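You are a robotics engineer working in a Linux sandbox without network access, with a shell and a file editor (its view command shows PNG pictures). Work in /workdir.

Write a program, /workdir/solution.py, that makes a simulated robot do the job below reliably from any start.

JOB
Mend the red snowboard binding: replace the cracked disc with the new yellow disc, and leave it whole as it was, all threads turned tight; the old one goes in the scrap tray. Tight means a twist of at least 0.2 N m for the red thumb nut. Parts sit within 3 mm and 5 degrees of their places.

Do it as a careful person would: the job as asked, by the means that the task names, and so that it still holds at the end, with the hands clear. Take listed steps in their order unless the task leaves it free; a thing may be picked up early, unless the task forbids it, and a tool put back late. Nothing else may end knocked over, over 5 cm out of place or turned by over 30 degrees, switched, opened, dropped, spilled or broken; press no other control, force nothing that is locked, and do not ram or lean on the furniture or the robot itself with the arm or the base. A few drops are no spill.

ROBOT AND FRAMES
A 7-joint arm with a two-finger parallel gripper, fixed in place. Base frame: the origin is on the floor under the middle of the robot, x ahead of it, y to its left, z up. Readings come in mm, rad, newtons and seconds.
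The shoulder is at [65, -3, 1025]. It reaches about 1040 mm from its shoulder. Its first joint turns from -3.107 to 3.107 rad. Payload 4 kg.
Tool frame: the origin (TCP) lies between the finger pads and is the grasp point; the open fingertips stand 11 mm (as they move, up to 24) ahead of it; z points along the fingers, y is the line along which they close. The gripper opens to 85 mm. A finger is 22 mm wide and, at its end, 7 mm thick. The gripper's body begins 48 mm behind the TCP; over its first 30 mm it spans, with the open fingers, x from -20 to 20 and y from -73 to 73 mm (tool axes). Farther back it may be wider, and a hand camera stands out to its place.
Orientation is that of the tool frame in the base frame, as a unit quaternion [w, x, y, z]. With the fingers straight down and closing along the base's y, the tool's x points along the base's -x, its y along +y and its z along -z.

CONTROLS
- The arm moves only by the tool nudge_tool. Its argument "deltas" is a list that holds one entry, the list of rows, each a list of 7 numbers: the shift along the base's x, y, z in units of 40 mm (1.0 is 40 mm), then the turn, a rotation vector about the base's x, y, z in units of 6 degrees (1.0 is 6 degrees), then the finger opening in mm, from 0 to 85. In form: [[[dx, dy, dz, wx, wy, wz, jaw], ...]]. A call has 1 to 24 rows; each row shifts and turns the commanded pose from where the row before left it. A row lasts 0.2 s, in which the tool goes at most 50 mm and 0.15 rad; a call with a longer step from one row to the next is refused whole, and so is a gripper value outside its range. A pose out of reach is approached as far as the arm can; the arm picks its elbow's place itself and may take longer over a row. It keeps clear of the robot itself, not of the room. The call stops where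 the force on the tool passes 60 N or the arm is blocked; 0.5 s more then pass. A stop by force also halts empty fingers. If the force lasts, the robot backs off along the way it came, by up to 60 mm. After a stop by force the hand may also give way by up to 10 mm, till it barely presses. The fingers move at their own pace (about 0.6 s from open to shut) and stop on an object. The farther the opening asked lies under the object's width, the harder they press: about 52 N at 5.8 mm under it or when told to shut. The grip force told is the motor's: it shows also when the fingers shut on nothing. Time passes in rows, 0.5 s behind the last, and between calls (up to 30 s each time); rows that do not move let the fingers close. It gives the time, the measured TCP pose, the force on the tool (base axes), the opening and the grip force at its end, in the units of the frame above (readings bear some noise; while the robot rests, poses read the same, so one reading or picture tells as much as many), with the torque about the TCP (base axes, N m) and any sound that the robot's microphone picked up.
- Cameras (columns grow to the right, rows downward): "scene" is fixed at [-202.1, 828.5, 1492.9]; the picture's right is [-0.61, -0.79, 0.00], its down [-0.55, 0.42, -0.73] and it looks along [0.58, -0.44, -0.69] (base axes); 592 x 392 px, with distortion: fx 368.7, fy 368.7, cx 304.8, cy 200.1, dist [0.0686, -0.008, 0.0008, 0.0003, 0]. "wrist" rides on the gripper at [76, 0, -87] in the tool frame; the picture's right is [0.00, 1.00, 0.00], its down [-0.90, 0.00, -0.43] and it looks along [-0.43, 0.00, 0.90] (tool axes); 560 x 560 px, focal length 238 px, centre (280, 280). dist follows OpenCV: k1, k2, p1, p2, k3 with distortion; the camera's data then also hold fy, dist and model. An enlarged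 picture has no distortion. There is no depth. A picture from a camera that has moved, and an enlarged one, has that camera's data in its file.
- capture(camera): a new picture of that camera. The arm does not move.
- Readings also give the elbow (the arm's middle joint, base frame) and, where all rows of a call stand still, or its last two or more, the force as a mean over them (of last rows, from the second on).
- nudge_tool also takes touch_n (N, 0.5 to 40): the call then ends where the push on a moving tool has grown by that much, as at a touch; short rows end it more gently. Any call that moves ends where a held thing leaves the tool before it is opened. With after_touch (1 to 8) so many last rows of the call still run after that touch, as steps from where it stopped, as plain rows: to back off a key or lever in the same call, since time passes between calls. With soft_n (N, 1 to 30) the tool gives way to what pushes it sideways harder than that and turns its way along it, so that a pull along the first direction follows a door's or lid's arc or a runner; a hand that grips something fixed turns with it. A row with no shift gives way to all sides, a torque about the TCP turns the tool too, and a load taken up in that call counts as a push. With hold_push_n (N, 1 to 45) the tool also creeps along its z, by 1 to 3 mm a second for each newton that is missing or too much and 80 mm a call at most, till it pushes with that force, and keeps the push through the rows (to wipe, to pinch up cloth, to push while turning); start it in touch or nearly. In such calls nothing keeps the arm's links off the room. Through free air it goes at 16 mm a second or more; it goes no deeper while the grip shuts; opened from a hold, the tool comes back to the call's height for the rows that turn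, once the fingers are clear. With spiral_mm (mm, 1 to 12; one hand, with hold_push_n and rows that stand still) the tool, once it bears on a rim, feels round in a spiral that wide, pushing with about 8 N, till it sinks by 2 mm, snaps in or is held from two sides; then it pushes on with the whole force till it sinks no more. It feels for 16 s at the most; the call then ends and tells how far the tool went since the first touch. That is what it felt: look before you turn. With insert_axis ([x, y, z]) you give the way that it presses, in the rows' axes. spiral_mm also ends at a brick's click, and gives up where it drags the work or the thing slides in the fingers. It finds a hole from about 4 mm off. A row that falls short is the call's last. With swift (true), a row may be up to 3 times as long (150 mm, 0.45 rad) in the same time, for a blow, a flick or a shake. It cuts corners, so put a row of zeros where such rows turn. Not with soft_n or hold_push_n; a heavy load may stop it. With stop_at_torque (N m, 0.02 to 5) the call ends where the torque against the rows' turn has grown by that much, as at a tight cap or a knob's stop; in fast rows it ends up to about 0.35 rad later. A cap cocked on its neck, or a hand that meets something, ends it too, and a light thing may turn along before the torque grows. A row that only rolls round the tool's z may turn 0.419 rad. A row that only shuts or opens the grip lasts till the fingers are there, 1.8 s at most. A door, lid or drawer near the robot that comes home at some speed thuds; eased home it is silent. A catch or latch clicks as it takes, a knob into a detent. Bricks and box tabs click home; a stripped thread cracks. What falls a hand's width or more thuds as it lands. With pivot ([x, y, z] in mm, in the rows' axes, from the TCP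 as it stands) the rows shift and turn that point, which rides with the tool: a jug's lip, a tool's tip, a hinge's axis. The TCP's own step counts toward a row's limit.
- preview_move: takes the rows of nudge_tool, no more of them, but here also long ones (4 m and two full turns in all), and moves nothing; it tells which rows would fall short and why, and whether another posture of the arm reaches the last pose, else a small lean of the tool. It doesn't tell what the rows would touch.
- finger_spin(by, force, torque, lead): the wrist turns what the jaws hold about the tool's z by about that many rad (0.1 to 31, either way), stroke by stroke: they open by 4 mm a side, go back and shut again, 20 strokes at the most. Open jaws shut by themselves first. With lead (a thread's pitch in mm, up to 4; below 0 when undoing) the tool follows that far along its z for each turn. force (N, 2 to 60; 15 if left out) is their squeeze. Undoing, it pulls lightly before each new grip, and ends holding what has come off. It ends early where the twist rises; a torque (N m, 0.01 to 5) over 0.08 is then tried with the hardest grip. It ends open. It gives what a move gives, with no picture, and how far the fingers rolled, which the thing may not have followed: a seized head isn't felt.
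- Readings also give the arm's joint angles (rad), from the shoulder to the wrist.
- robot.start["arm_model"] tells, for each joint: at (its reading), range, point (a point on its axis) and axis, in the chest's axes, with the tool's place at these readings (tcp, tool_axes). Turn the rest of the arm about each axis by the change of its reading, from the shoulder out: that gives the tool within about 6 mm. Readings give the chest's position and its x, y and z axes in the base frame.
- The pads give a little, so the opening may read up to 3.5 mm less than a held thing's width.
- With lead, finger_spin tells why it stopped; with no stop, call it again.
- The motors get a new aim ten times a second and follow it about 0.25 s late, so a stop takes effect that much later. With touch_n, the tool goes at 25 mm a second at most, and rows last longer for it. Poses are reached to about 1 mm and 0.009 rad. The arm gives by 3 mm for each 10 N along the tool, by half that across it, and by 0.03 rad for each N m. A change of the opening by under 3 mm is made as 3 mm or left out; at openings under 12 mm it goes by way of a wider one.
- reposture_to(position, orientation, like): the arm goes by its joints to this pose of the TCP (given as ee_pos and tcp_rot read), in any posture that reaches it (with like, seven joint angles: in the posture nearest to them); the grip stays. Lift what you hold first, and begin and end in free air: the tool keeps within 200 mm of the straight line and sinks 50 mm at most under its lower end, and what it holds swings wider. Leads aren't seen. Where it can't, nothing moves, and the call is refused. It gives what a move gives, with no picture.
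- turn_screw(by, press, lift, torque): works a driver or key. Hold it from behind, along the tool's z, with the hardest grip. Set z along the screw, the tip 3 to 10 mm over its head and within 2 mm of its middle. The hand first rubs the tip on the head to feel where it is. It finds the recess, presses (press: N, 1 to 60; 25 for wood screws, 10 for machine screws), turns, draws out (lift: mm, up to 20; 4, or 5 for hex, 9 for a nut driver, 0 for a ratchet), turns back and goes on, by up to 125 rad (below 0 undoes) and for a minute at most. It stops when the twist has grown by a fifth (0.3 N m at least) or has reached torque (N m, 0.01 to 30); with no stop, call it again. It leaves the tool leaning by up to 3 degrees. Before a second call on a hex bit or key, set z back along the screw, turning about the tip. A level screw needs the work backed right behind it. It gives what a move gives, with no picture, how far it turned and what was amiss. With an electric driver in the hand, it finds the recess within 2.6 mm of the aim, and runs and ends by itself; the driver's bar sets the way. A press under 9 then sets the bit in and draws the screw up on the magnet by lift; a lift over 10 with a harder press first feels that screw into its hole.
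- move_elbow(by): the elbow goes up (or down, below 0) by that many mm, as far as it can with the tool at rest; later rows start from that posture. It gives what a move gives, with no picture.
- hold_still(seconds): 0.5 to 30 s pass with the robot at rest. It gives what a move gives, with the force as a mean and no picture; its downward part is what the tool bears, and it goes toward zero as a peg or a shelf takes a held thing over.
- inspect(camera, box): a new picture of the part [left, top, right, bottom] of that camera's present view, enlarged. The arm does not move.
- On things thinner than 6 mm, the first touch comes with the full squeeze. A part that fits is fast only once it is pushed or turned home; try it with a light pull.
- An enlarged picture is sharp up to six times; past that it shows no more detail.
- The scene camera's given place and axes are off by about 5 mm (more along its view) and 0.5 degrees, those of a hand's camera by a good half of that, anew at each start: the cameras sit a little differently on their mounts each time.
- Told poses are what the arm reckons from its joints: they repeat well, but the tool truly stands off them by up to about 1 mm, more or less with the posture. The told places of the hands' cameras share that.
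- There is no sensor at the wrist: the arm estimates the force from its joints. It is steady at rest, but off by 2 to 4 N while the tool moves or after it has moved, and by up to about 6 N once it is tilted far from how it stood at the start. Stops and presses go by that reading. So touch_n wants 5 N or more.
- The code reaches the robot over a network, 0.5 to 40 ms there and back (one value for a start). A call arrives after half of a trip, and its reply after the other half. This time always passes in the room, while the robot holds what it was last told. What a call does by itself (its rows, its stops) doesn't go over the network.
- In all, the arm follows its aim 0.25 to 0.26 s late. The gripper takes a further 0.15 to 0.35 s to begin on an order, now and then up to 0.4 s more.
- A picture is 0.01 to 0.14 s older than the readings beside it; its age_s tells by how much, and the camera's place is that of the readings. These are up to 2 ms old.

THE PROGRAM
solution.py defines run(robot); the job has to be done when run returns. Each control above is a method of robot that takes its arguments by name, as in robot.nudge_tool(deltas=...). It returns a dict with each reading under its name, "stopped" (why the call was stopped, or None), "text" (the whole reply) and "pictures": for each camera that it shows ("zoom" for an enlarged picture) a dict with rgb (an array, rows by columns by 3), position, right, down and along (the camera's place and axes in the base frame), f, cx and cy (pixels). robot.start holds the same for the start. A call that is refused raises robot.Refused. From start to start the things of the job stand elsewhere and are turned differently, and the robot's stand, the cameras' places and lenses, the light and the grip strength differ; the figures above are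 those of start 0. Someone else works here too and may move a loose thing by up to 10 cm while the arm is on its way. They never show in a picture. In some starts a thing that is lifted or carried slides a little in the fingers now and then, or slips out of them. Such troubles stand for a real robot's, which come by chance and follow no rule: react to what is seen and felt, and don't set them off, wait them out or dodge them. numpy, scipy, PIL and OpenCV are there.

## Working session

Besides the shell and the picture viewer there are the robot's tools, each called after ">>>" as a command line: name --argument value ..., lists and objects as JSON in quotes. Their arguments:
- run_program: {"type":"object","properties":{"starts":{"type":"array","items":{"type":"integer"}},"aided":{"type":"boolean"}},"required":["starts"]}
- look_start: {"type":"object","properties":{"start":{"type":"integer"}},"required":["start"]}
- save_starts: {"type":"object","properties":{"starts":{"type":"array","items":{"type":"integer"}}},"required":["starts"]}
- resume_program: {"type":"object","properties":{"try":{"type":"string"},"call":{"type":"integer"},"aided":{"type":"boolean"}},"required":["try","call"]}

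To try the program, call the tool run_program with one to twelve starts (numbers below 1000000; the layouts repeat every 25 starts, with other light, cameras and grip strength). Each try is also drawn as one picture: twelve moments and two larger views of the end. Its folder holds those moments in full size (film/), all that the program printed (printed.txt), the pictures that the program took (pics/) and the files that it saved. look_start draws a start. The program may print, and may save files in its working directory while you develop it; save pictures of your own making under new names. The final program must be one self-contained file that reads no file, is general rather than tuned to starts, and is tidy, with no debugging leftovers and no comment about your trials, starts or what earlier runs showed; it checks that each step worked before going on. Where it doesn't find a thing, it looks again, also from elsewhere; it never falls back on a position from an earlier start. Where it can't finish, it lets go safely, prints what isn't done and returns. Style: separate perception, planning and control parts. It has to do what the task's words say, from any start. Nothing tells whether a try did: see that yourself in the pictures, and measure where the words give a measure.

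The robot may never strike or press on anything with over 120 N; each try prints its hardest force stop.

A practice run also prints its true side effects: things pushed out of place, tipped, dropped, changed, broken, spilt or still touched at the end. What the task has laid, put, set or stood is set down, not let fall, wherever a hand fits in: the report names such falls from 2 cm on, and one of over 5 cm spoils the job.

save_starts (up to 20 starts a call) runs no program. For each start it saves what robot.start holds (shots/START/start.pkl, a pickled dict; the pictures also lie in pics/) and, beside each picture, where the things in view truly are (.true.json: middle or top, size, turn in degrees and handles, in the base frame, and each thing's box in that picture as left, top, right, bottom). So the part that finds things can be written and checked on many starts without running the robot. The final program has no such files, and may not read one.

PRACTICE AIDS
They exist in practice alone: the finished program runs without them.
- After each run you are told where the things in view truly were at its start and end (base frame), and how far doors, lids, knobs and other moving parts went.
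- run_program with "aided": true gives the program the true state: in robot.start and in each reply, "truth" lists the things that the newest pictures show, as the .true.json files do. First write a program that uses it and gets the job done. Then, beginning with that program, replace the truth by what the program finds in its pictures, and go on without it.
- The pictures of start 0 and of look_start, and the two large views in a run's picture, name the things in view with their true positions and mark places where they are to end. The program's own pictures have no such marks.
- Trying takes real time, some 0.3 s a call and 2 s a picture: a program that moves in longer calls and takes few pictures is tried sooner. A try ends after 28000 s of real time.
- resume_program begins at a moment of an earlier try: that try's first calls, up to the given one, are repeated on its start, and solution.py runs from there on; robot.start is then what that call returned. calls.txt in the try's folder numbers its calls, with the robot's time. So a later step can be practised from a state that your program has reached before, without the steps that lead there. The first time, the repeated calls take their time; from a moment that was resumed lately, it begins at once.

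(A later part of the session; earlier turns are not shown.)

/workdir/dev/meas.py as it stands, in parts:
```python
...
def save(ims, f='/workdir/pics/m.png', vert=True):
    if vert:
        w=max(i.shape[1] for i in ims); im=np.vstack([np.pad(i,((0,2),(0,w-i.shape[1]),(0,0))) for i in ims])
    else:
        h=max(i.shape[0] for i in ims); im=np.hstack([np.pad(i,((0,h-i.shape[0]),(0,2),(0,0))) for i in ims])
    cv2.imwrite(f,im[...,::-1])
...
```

>>> run_program --starts '[200,201,202,203,204,205,206,207,208,209,210,211]'

```text
start 200: the program ran to its end; ended at 1050 s after 641 calls; force stops 0; side effects: none; picture: runs/041_start200/film.png
truly, at the start (base frame, mm): red baseplate middle [452.0, 353.0, 788.0], turned -45.0 degrees; yellow disc middle [465.0, 607.0, 748.0], turned -120.0 degrees; red-striped footbed middle [452.0, 353.0, 792.0], turned -45.0 degrees; red highback middle [497.0, 398.0, 849.0], turned -45.0 degrees; red strap middle [424.0, 325.0, 829.0], turned -45.0 degrees; cracked disc middle [449.0, 350.0, 781.0], turned -45.0 degrees; bind scrap top [113.0, 580.0, 744.0], turned -45.0 degrees; scrap tray middle [113.0, 580.0, 752.0], turned -45.0 degrees
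truly, at the end (base frame, mm): red baseplate middle [452.0, 353.0, 788.0], turned -45.0 degrees; yellow disc middle [449.0, 350.0, 781.0], turned -45.0 degrees; red-striped footbed middle [452.0, 353.0, 792.0], turned -45.0 degrees; red highback middle [497.0, 398.0, 849.0], turned -45.0 degrees; red strap middle [424.0, 325.0, 829.0], turned -45.0 degrees; cracked disc middle [113.0, 580.0, 752.0], turned -15.0 degrees; bind scrap top [113.0, 580.0, 744.0], turned -45.0 degrees; blue strap middle [651.0, 99.0, 829.0], turned -45.0 degrees; blue highback middle [723.0, 172.0, 849.0], turned -45.0 degrees; blue-striped footbed middle [678.0, 127.0, 792.0], turned -45.0 degrees; blue baseplate middle [678.0, 127.0, 788.0], turned -45.0 degrees; green disc middle [675.0, 124.0, 781.0], turned -45.0 degrees; leaflet middle [618.0, 708.0, 873.0], turned -47.0 degrees; scrap tray middle [113.0, 580.0, 752.0], turned -45.0 degrees
The binding is mended and the cracked disc lies in the scrap tray.

start 201: the program ran to its end; ended at 976 s after 705 calls; force stops 0; side effects: none; picture: runs/041_start201/film.png
truly, at the start (base frame, mm): red baseplate middle [346.0, 388.0, 788.0], turned -45.0 degrees; yellow disc middle [298.0, 689.0, 748.0], turned -105.0 degrees; red-striped footbed middle [346.0, 389.0, 792.0], turned -45.0 degrees; red highback middle [391.0, 434.0, 849.0], turned -45.0 degrees; red strap middle [318.0, 361.0, 829.0], turned -45.0 degrees; cracked disc middle [343.0, 385.0, 781.0], turned -45.0 degrees; bind scrap top [61.0, 723.0, 744.0], turned 137.0 degrees
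truly, at the end (base frame, mm): red baseplate middle [346.0, 388.0, 788.0], turned -45.0 degrees; yellow disc middle [343.0, 385.0, 781.0], turned -45.0 degrees; red-striped footbed middle [346.0, 389.0, 792.0], turned -45.0 degrees; red highback middle [391.0, 434.0, 849.0], turned -45.0 degrees; red strap middle [318.0, 361.0, 829.0], turned -45.0 degrees; cracked disc middle [61.0, 723.0, 752.0], turned -13.0 degrees; blue strap middle [544.0, 134.0, 829.0], turned -45.0 degrees; blue highback middle [617.0, 207.0, 849.0], turned -45.0 degrees; blue-striped footbed middle [572.0, 162.0, 792.0], turned -45.0 degrees; blue baseplate middle [572.0, 162.0, 788.0], turned -45.0 degrees; green disc middle [569.0, 159.0, 781.0], turned -45.0 degrees; leaflet middle [501.0, 769.0, 873.0], turned -39.0 degrees
The binding is mended and the cracked disc lies in the scrap tray.

start 202: the program ran to its end; ended at 967 s after 694 calls; force stops 0; side effects: none; picture: runs/041_start202/film.png
truly, at the start (base frame, mm): red baseplate middle [346.0, 388.0, 788.0], turned -45.0 degrees; yellow disc middle [268.0, 772.0, 748.0], turned 26.0 degrees; red-striped footbed middle [346.0, 389.0, 792.0], turned -45.0 degrees; red highback middle [391.0, 434.0, 849.0], turned -45.0 degrees; red strap middle [318.0, 361.0, 829.0], turned -45.0 degrees; cracked disc middle [343.0, 385.0, 781.0], turned -45.0 degrees; bind scrap top [66.0, 624.0, 744.0], turned -82.0 degrees
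truly, at the end (base frame, mm): red baseplate middle [346.0, 388.0, 788.0], turned -45.0 degrees; yellow disc middle [343.0, 385.0, 781.0], turned 135.0 degrees; red-striped footbed middle [346.0, 389.0, 792.0], turned -45.0 degrees; red highback middle [391.0, 434.0, 849.0], turned -45.0 degrees; red strap middle [318.0, 361.0, 829.0], turned -45.0 degrees; cracked disc middle [65.0, 625.0, 752.0], turned 8.0 degrees; blue strap middle [544.0, 134.0, 829.0], turned -45.0 degrees; blue highback middle [617.0, 207.0, 849.0], turned -45.0 degrees; leaflet middle [558.0, 623.0, 873.0], turned -36.0 degrees; blue-striped footbed middle [572.0, 162.0, 792.0], turned -45.0 degrees; blue baseplate middle [572.0, 162.0, 788.0], turned -45.0 degrees; green disc middle [569.0, 159.0, 781.0], turned -45.0 degrees; scrap tray middle [66.0, 624.0, 752.0], turned -82.0 degrees
The binding is mended and the cracked disc lies in the scrap tray.

start 203: the program ran to its end; ended at 956 s after 655 calls; force stops 0; side effects: none; picture: runs/041_start203/film.png
truly, at the start (base frame, mm): red baseplate middle [519.0, 80.0, 788.0], turned -90.0 degrees; yellow disc middle [631.0, 568.0, 748.0], turned -154.0 degrees; red-striped footbed middle [519.0, 80.0, 792.0], turned -90.0 degrees; red highback middle [583.0, 80.0, 849.0], turned -90.0 degrees; red strap middle [480.0, 80.0, 829.0], turned -90.0 degrees; cracked disc middle [515.0, 80.0, 781.0], turned -90.0 degrees; bind scrap top [440.0, 480.0, 744.0], turned -90.0 degrees; scrap tray middle [440.0, 480.0, 752.0], turned -90.0 degrees
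truly, at the end (base frame, mm): red baseplate middle [519.0, 80.0, 788.0], turned -90.0 degrees; yellow disc middle [514.0, 80.0, 781.0], turned -90.0 degrees; red-striped footbed middle [520.0, 80.0, 792.0], turned -90.0 degrees; red highback middle [583.0, 80.0, 849.0], turned -90.0 degrees; red strap middle [480.0, 80.0, 829.0], turned -90.0 degrees; cracked disc middle [440.0, 480.0, 752.0], turned -31.0 degrees; bind scrap top [440.0, 480.0, 744.0], turned -90.0 degrees; blue strap middle [480.0, -240.0, 829.0], turned -90.0 degrees; blue highback middle [583.0, -240.0, 849.0], turned -90.0 degrees; blue-striped footbed middle [520.0, -240.0, 792.0], turned -90.0 degrees; blue baseplate middle [519.0, -240.0, 788.0], turned -90.0 degrees; green disc middle [515.0, -240.0, 781.0], turned -90.0 degrees; leaflet middle [856.0, 276.0, 873.0], turned -88.0 degrees
The binding is mended and the cracked disc lies in the scrap tray.

start 204: the program ran to its end; ended at 1046 s after 707 calls; force stops 0; side effects: none; picture: runs/041_start204/film.png
truly, at the start (base frame, mm): red baseplate middle [487.0, 318.0, 788.0], turned -45.0 degrees; yellow disc middle [387.0, 669.0, 748.0], turned -69.0 degrees; red-striped footbed middle [487.0, 318.0, 792.0], turned -45.0 degrees; red highback middle [532.0, 363.0, 849.0], turned -45.0 degrees; red strap middle [460.0, 290.0, 829.0], turned -45.0 degrees; cracked disc middle [484.0, 315.0, 781.0], turned -45.0 degrees; bind scrap top [148.0, 545.0, 744.0], turned -45.0 degrees; blue strap middle [686.0, 64.0, 829.0], turned -45.0 degrees; blue-striped footbed middle [714.0, 92.0, 792.0], turned -45.0 degrees
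truly, at the end (base frame, mm): red baseplate middle [487.0, 318.0, 788.0], turned -45.0 degrees; yellow disc middle [484.0, 315.0, 781.0], turned -45.0 degrees; red-striped footbed middle [487.0, 318.0, 792.0], turned -45.0 degrees; red highback middle [532.0, 363.0, 849.0], turned -45.0 degrees; red strap middle [460.0, 290.0, 829.0], turned -45.0 degrees; cracked disc middle [149.0, 545.0, 752.0], turned -15.0 degrees; bind scrap top [148.0, 545.0, 744.0], turned -45.0 degrees; blue strap middle [686.0, 64.0, 829.0], turned -45.0 degrees; blue highback middle [759.0, 137.0, 849.0], turned -45.0 degrees; blue-striped footbed middle [714.0, 92.0, 792.0], turned -45.0 degrees; blue baseplate middle [713.0, 91.0, 788.0], turned -45.0 degrees; green disc middle [711.0, 89.0, 781.0], turned -45.0 degrees; leaflet middle [731.0, 600.0, 873.0], turned -43.0 degrees; scrap tray middle [148.0, 545.0, 752.0], turned -45.0 degrees
The binding is mended and the cracked disc lies in the scrap tray.

start 205: the program ran to its end; ended at 985 s after 679 calls; force stops 0; side effects: none; picture: runs/041_start205/film.png
truly, at the start (base frame, mm): red baseplate middle [381.0, 494.0, 788.0], turned -45.0 degrees; yellow disc middle [213.0, 836.0, 748.0], turned 109.0 degrees; red-striped footbed middle [381.0, 495.0, 792.0], turned -45.0 degrees; red highback middle [426.0, 540.0, 849.0], turned -45.0 degrees; red strap middle [353.0, 467.0, 829.0], turned -45.0 degrees; cracked disc middle [378.0, 492.0, 781.0], turned -45.0 degrees; bind scrap top [42.0, 721.0, 744.0], turned -45.0 degrees; blue strap middle [580.0, 241.0, 829.0], turned -45.0 degrees
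truly, at the end (base frame, mm): red baseplate middle [381.0, 494.0, 788.0], turned -45.0 degrees; yellow disc middle [378.0, 491.0, 781.0], turned 135.0 degrees; red-striped footbed middle [381.0, 495.0, 792.0], turned -45.0 degrees; red highback middle [426.0, 540.0, 849.0], turned -45.0 degrees; red strap middle [353.0, 467.0, 829.0], turned -45.0 degrees; cracked disc middle [43.0, 722.0, 752.0], turned 15.0 degrees; bind scrap top [42.0, 721.0, 744.0], turned -45.0 degrees; blue strap middle [580.0, 241.0, 829.0], turned -45.0 degrees; blue highback middle [653.0, 313.0, 849.0], turned -45.0 degrees; blue-striped footbed middle [608.0, 268.0, 792.0], turned -45.0 degrees; blue baseplate middle [607.0, 268.0, 788.0], turned -45.0 degrees; green disc middle [605.0, 265.0, 781.0], turned -45.0 degrees; leaflet middle [492.0, 891.0, 873.0], turned -50.0 degrees
The binding is mended and the cracked disc lies in the scrap tray.

start 206: the program ran to its end; ended at 1023 s after 725 calls; force stops 0; side effects: none; picture: runs/041_start206/film.png
truly, at the start (base frame, mm): red baseplate middle [487.0, 459.0, 788.0], turned -45.0 degrees; yellow disc middle [380.0, 792.0, 748.0], turned -98.0 degrees; red-striped footbed middle [487.0, 459.0, 792.0], turned -45.0 degrees; red highback middle [532.0, 504.0, 849.0], turned -45.0 degrees; red strap middle [460.0, 431.0, 829.0], turned -45.0 degrees; cracked disc middle [484.0, 456.0, 781.0], turned -45.0 degrees; bind scrap top [204.0, 701.0, 744.0], turned 140.0 degrees
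truly, at the end (base frame, mm): red baseplate middle [487.0, 459.0, 788.0], turned -45.0 degrees; yellow disc middle [484.0, 455.0, 781.0], turned -45.0 degrees; red-striped footbed middle [488.0, 459.0, 792.0], turned -45.0 degrees; red highback middle [533.0, 504.0, 849.0], turned -45.0 degrees; red strap middle [460.0, 431.0, 829.0], turned -45.0 degrees; cracked disc middle [204.0, 702.0, 752.0], turned -10.0 degrees; bind scrap top [204.0, 701.0, 744.0], turned 140.0 degrees; blue strap middle [686.0, 205.0, 829.0], turned -45.0 degrees; blue highback middle [759.0, 278.0, 849.0], turned -45.0 degrees; blue-striped footbed middle [714.0, 233.0, 792.0], turned -45.0 degrees; blue baseplate middle [713.0, 233.0, 788.0], turned -45.0 degrees; green disc middle [711.0, 230.0, 781.0], turned -45.0 degrees; scrap tray middle [204.0, 701.0, 752.0], turned 140.0 degrees; leaflet middle [648.0, 815.0, 873.0], turned -52.0 degrees
The binding is mended and the cracked disc lies in the scrap tray.

start 207: the program ran to its end; ended at 995 s after 708 calls; force stops 0; side effects: none; picture: runs/041_start207/film.png
truly, at the start (base frame, mm): red baseplate middle [452.0, 424.0, 788.0], turned -45.0 degrees; yellow disc middle [300.0, 824.0, 748.0], turned 141.0 degrees; red-striped footbed middle [452.0, 424.0, 792.0], turned -45.0 degrees; red highback middle [497.0, 469.0, 849.0], turned -45.0 degrees; red strap middle [424.0, 396.0, 829.0], turned -45.0 degrees; cracked disc middle [449.0, 421.0, 781.0], turned -45.0 degrees; bind scrap top [113.0, 651.0, 744.0], turned -45.0 degrees
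truly, at the end (base frame, mm): red baseplate middle [452.0, 424.0, 788.0], turned -45.0 degrees; yellow disc middle [449.0, 421.0, 781.0], turned 135.0 degrees; red-striped footbed middle [452.0, 424.0, 792.0], turned -45.0 degrees; red highback middle [497.0, 469.0, 849.0], turned -45.0 degrees; red strap middle [424.0, 396.0, 829.0], turned -45.0 degrees; cracked disc middle [112.0, 650.0, 752.0], turned -15.0 degrees; bind scrap top [113.0, 651.0, 744.0], turned -45.0 degrees; blue strap middle [651.0, 170.0, 829.0], turned -45.0 degrees; blue highback middle [723.0, 243.0, 849.0], turned -45.0 degrees; blue-striped footbed middle [678.0, 198.0, 792.0], turned -45.0 degrees; blue baseplate middle [678.0, 197.0, 788.0], turned -45.0 degrees; green disc middle [675.0, 194.0, 781.0], turned -45.0 degrees; leaflet middle [641.0, 758.0, 873.0], turned -35.0 degrees; scrap tray middle [113.0, 651.0, 752.0], turned -45.0 degrees
The binding is mended and the cracked disc lies in the scrap tray.

start 208: the program ran to its end; ended at 968 s after 688 calls; force stops 0; side effects: none; picture: runs/041_start208/film.png
truly, at the start (base frame, mm): red baseplate middle [452.0, 424.0, 788.0], turned -45.0 degrees; yellow disc middle [265.0, 786.0, 748.0], turned 152.0 degrees; red-striped footbed middle [452.0, 424.0, 792.0], turned -45.0 degrees; red highback middle [497.0, 469.0, 849.0], turned -45.0 degrees; red strap middle [424.0, 396.0, 829.0], turned -45.0 degrees; cracked disc middle [449.0, 421.0, 781.0], turned -45.0 degrees; blue strap middle [651.0, 170.0, 829.0], turned -45.0 degrees; blue-striped footbed middle [678.0, 198.0, 792.0], turned -45.0 degrees; green disc middle [675.0, 195.0, 781.0], turned -45.0 degrees; blue baseplate middle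 [678.0, 197.0, 788.0], turned -45.0 degrees; blue highback middle [723.0, 243.0, 849.0], turned -45.0 degrees
truly, at the end (base frame, mm): red baseplate middle [452.0, 424.0, 788.0], turned -45.0 degrees; yellow disc middle [449.0, 420.0, 781.0], turned 135.0 degrees; red-striped footbed middle [452.0, 424.0, 792.0], turned -45.0 degrees; red highback middle [497.0, 469.0, 849.0], turned -45.0 degrees; red strap middle [424.0, 396.0, 829.0], turned -45.0 degrees; cracked disc middle [113.0, 650.0, 752.0], turned -15.0 degrees; blue strap middle [651.0, 170.0, 829.0], turned -45.0 degrees; blue highback middle [723.0, 243.0, 849.0], turned -45.0 degrees; blue-striped footbed middle [678.0, 198.0, 792.0], turned -45.0 degrees; blue baseplate middle [678.0, 197.0, 788.0], turned -45.0 degrees; green disc middle [675.0, 195.0, 781.0], turned -45.0 degrees; leaflet middle [704.0, 683.0, 873.0], turned -33.0 degrees
The binding is mended and the cracked disc lies in the scrap tray.

start 209: the program ran to its end; ended at 940 s after 680 calls; force stops 0; side effects: none; picture: runs/041_start209/film.png
truly, at the start (base frame, mm): red baseplate middle [346.0, 388.0, 788.0], turned -45.0 degrees; yellow disc middle [250.0, 755.0, 748.0], turned 26.0 degrees; red-striped footbed middle [346.0, 389.0, 792.0], turned -45.0 degrees; red highback middle [391.0, 434.0, 849.0], turned -45.0 degrees; red strap middle [318.0, 361.0, 829.0], turned -45.0 degrees; cracked disc middle [343.0, 385.0, 781.0], turned -45.0 degrees; bind scrap top [7.0, 615.0, 744.0], turned -45.0 degrees
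truly, at the end (base frame, mm): red baseplate middle [346.0, 388.0, 788.0], turned -45.0 degrees; yellow disc middle [343.0, 385.0, 781.0], turned -45.0 degrees; red-striped footbed middle [346.0, 389.0, 792.0], turned -45.0 degrees; red highback middle [391.0, 434.0, 849.0], turned -45.0 degrees; red strap middle [318.0, 361.0, 829.0], turned -45.0 degrees; cracked disc middle [8.0, 616.0, 752.0], turned 15.0 degrees; bind scrap top [7.0, 615.0, 744.0], turned -45.0 degrees; blue strap middle [544.0, 134.0, 829.0], turned -45.0 degrees; blue highback middle [617.0, 207.0, 849.0], turned -45.0 degrees; blue-striped footbed middle [572.0, 162.0, 792.0], turned -45.0 degrees; blue baseplate middle [572.0, 162.0, 788.0], turned -45.0 degrees; green disc middle [569.0, 159.0, 781.0], turned -45.0 degrees; leaflet middle [577.0, 720.0, 873.0], turned -49.0 degrees; scrap tray middle [7.0, 615.0, 752.0], turned -45.0 degrees
The binding is mended and the cracked disc lies in the scrap tray.

start 210: the program ran to its end; ended at 1039 s after 687 calls; force stops 0; side effects: none; picture: runs/041_start210/film.png
truly, at the start (base frame, mm): red baseplate middle [416.0, 459.0, 788.0], turned -45.0 degrees; yellow disc middle [306.0, 799.0, 748.0], turned -36.0 degrees; red-striped footbed middle [417.0, 459.0, 792.0], turned -45.0 degrees; red highback middle [462.0, 504.0, 849.0], turned -45.0 degrees; red strap middle [389.0, 431.0, 829.0], turned -45.0 degrees; cracked disc middle [414.0, 456.0, 781.0], turned -45.0 degrees; bind scrap top [78.0, 686.0, 744.0], turned -45.0 degrees
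truly, at the end (base frame, mm): red baseplate middle [416.0, 459.0, 788.0], turned -45.0 degrees; yellow disc middle [413.0, 456.0, 781.0], turned -45.0 degrees; red-striped footbed middle [417.0, 459.0, 792.0], turned -45.0 degrees; red highback middle [462.0, 504.0, 849.0], turned -45.0 degrees; red strap middle [389.0, 431.0, 829.0], turned -45.0 degrees; cracked disc middle [79.0, 686.0, 752.0], turned -14.0 degrees; bind scrap top [78.0, 686.0, 744.0], turned -45.0 degrees; blue strap middle [615.0, 205.0, 829.0], turned -45.0 degrees; blue highback middle [688.0, 278.0, 849.0], turned -45.0 degrees; blue-striped footbed middle [643.0, 233.0, 792.0], turned -45.0 degrees; blue baseplate middle [643.0, 233.0, 788.0], turned -45.0 degrees; green disc middle [640.0, 230.0, 781.0], turned -45.0 degrees; leaflet middle [680.0, 729.0, 873.0], turned -36.0 degrees; scrap tray middle [78.0, 686.0, 752.0], turned -45.0 degrees
The binding is mended and the cracked disc lies in the scrap tray.

start 211: the program ran to its end; ended at 995 s after 701 calls; force stops 0; side effects: none; picture: runs/041_start211/film.png
truly, at the start (base frame, mm): red baseplate middle [452.0, 494.0, 788.0], turned -45.0 degrees; yellow disc middle [259.0, 832.0, 748.0], turned 171.0 degrees; red-striped footbed middle [452.0, 495.0, 792.0], turned -45.0 degrees; red highback middle [497.0, 540.0, 849.0], turned -45.0 degrees; red strap middle [424.0, 467.0, 829.0], turned -45.0 degrees; cracked disc middle [449.0, 492.0, 781.0], turned -45.0 degrees; bind scrap top [113.0, 721.0, 744.0], turned -45.0 degrees; blue strap middle [650.0, 241.0, 829.0], turned -45.0 degrees
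truly, at the end (base frame, mm): red baseplate middle [452.0, 494.0, 788.0], turned -45.0 degrees; yellow disc middle [448.0, 492.0, 781.0], turned 135.0 degrees; red-striped footbed middle [452.0, 495.0, 792.0], turned -45.0 degrees; red highback middle [497.0, 540.0, 849.0], turned -45.0 degrees; red strap middle [424.0, 467.0, 829.0], turned -45.0 degrees; cracked disc middle [115.0, 721.0, 752.0], turned -15.0 degrees; bind scrap top [113.0, 721.0, 744.0], turned -45.0 degrees; blue strap middle [650.0, 241.0, 829.0], turned -45.0 degrees; blue highback middle [723.0, 314.0, 849.0], turned -45.0 degrees; blue-striped footbed middle [678.0, 268.0, 792.0], turned -45.0 degrees; blue baseplate middle [678.0, 268.0, 788.0], turned -45.0 degrees; green disc middle [675.0, 265.0, 781.0], turned -45.0 degrees; leaflet middle [670.0, 795.0, 873.0], turned -59.0 degrees
The binding is mended and the cracked disc lies in the scrap tray.
```

```bash
cd /workdir && cmp solution.py bak/solution_041_clean.py && echo same; ls runs/041_start200 runs/041_start200/film; for s in 200 201 202 203 204 205 206 207 208 209 210 211; do echo "== $s"; cat runs/041_start$s/printed.txt; done; tail -30 runs/041_start200/calls.txt | cut -c1-260
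```

```text
same
runs/041_start200:
calls.txt
film
film.png
pics
printed.txt
solution.py

runs/041_start200/film:
00_0s.png
01_34s.png
02_78s.png
03_113s.png
04_163s.png
05_238s.png
06_298s.png
07_416s.png
08_578s.png
09_741s.png
10_946s.png
11_1050s.png
== 200
The binding is mended and the cracked disc lies in the scrap tray.
== 201
The binding is mended and the cracked disc lies in the scrap tray.
== 202
The binding is mended and the cracked disc lies in the scrap tray.
== 203
The binding is mended and the cracked disc lies in the scrap tray.
== 204
The binding is mended and the cracked disc lies in the scrap tray.
== 205
The binding is mended and the cracked disc lies in the scrap tray.
== 206
The binding is mended and the cracked disc lies in the scrap tray.
== 207
The binding is mended and the cracked disc lies in the scrap tray.
== 208
The binding is mended and the cracked disc lies in the scrap tray.
== 209
The binding is mended and the cracked disc lies in the scrap tray.
== 210
The binding is mended and the cracked disc lies in the scrap tray.
== 211
The binding is mended and the cracked disc lies in the scrap tray.
612 1019.8 s preview_move
613 1024.2 s nudge_tool
614 1024.9 s nudge_tool
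615 1024.9 s inspect
616 1027.2 s nudge_tool
617 1027.9 s nudge_tool
618 1028.7 s nudge_tool
619 1029.4 s nudge_tool
620 1030.2 s nudge_tool
621 1030.9 s nudge_tool
622 1030.9 s inspect
623 1033.2 s nudge_tool
624 1034.3 s nudge_tool
625 1035.5 s nudge_tool
626 1036.2 s nudge_tool
627 1036.9 s nudge_tool
628 1038.5 s nudge_tool
629 1039.6 s nudge_tool
630 1039.7 s preview_move
631 1043.5 s nudge_tool
632 1044.2 s nudge_tool
633 1044.2 s inspect
634 1044.7 s preview_move
635 1046.2 s nudge_tool
636 1047.0 s nudge_tool
637 1047.0 s inspect
638 1047.5 s preview_move
639 1048.8 s nudge_tool
640 1049.5 s nudge_tool
641 1049.6 s inspect
```

View /workdir/runs/041_start200/film.png

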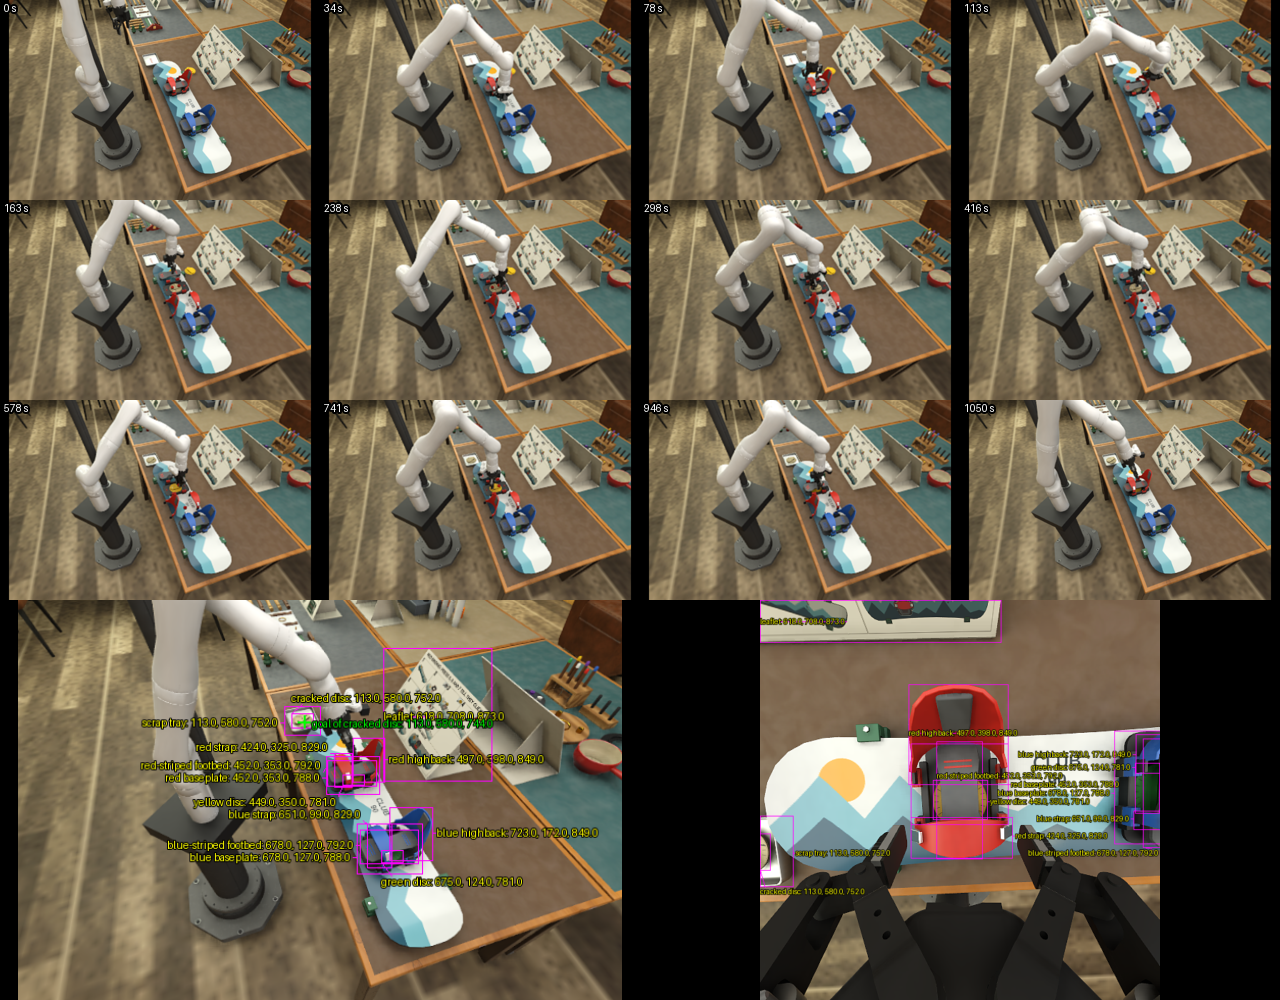

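```bash
cd /workdir && python3 - <<'E'
from PIL import Image, ImageDraw
import glob
S=range(200,212)
W,H=400,265
for half,ss in enumerate([list(S)[:6],list(S)[6:]]):
    im=Image.new('RGB',(W*4,H*3))
    for i,s in enumerate(ss):
        f=sorted(glob.glob(f'runs/041_start{s}/film/*.png'))
        for k,p in enumerate((f[0],f[-1])):
            a=Image.open(p).convert('RGB'); w,h=a.size
            a=a.crop((int(w*.3),0,w,int(h*.72))).resize((W,H))
            ImageDraw.Draw(a).text((4,4),f'{s} {"first" if k==0 else "last"}',fill=(255,255,0))
            im.paste(a,((i%2)*2*W+k*W,(i//2)*H))
    im.save(f'/tmp/cards{half}.png')
# last wrist pictures
im=Image.new('RGB',(400*4,400*3))
for i,s in enumerate(S):
    a=Image.open(f'runs/041_start{s}/film.png').convert('RGB').crop((760,600,1160,1000))
    ImageDraw.Draw(a).text((4,385),f'{s}',fill=(255,255,0))
    im.paste(a,((i%4)*400,(i//4)*400))
im.save('/tmp/ends.png')
E
grep -n -i -E 'def .*(nut|tight)|TIGHT|torque' solution.py; for s in 200 201 202 203 204 205 206 207 208 209 210 211; do echo -n "$s: "; grep -c finger_spin runs/041_start$s/calls.txt; done; ls runs/041_start200/pics | tail -5
```

```text
296:def nut_mesh():
449:def nut_grips(leans):
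453:def spare_nut_grips():
529:def thumb_nut(home, park):
1350:    def rolling_place(self, nut):
1519:    def tighten(self, torque):
1520:        """Turn what lies between the fingers clockwise to that torque; returns whether it was reached."""
1522:            self.note(self.robot.finger_spin(by=15, force=30, torque=torque, lead=PITCH))
1524:            if "torque asked for" in self.reply["text"]:
1928:NUT_TORQUE = 0.35
1953:            yield "tighten a thumb nut", partial(self.bring, nut, homes, self.screw_on, self.unscrew)
1989:    def unscrew(self, nut):
2038:    def roll_nut(self, swing):
2054:        """Run the nut down its stud and tighten it; returns whether it got tight at the bottom."""
2061:            if self.arm.roll_to(-WIDEST_TWIST, -0.9, stop_at_torque=0.3):
2063:        tight = self.arm.tighten(NUT_TORQUE)
2066:        nut.fast = tight and self.touch(apply(goal, (0, 0, NUT_HEIGHT)), 12) < 2
200: 3
201: 2
202: 2
203: 2
204: 3
205: 2
206: 2
207: 2
208: 2
209: 2
210: 4
211: 2
685_zoom.png
689_zoom.json
689_zoom.png
694_zoom.json
694_zoom.png
```

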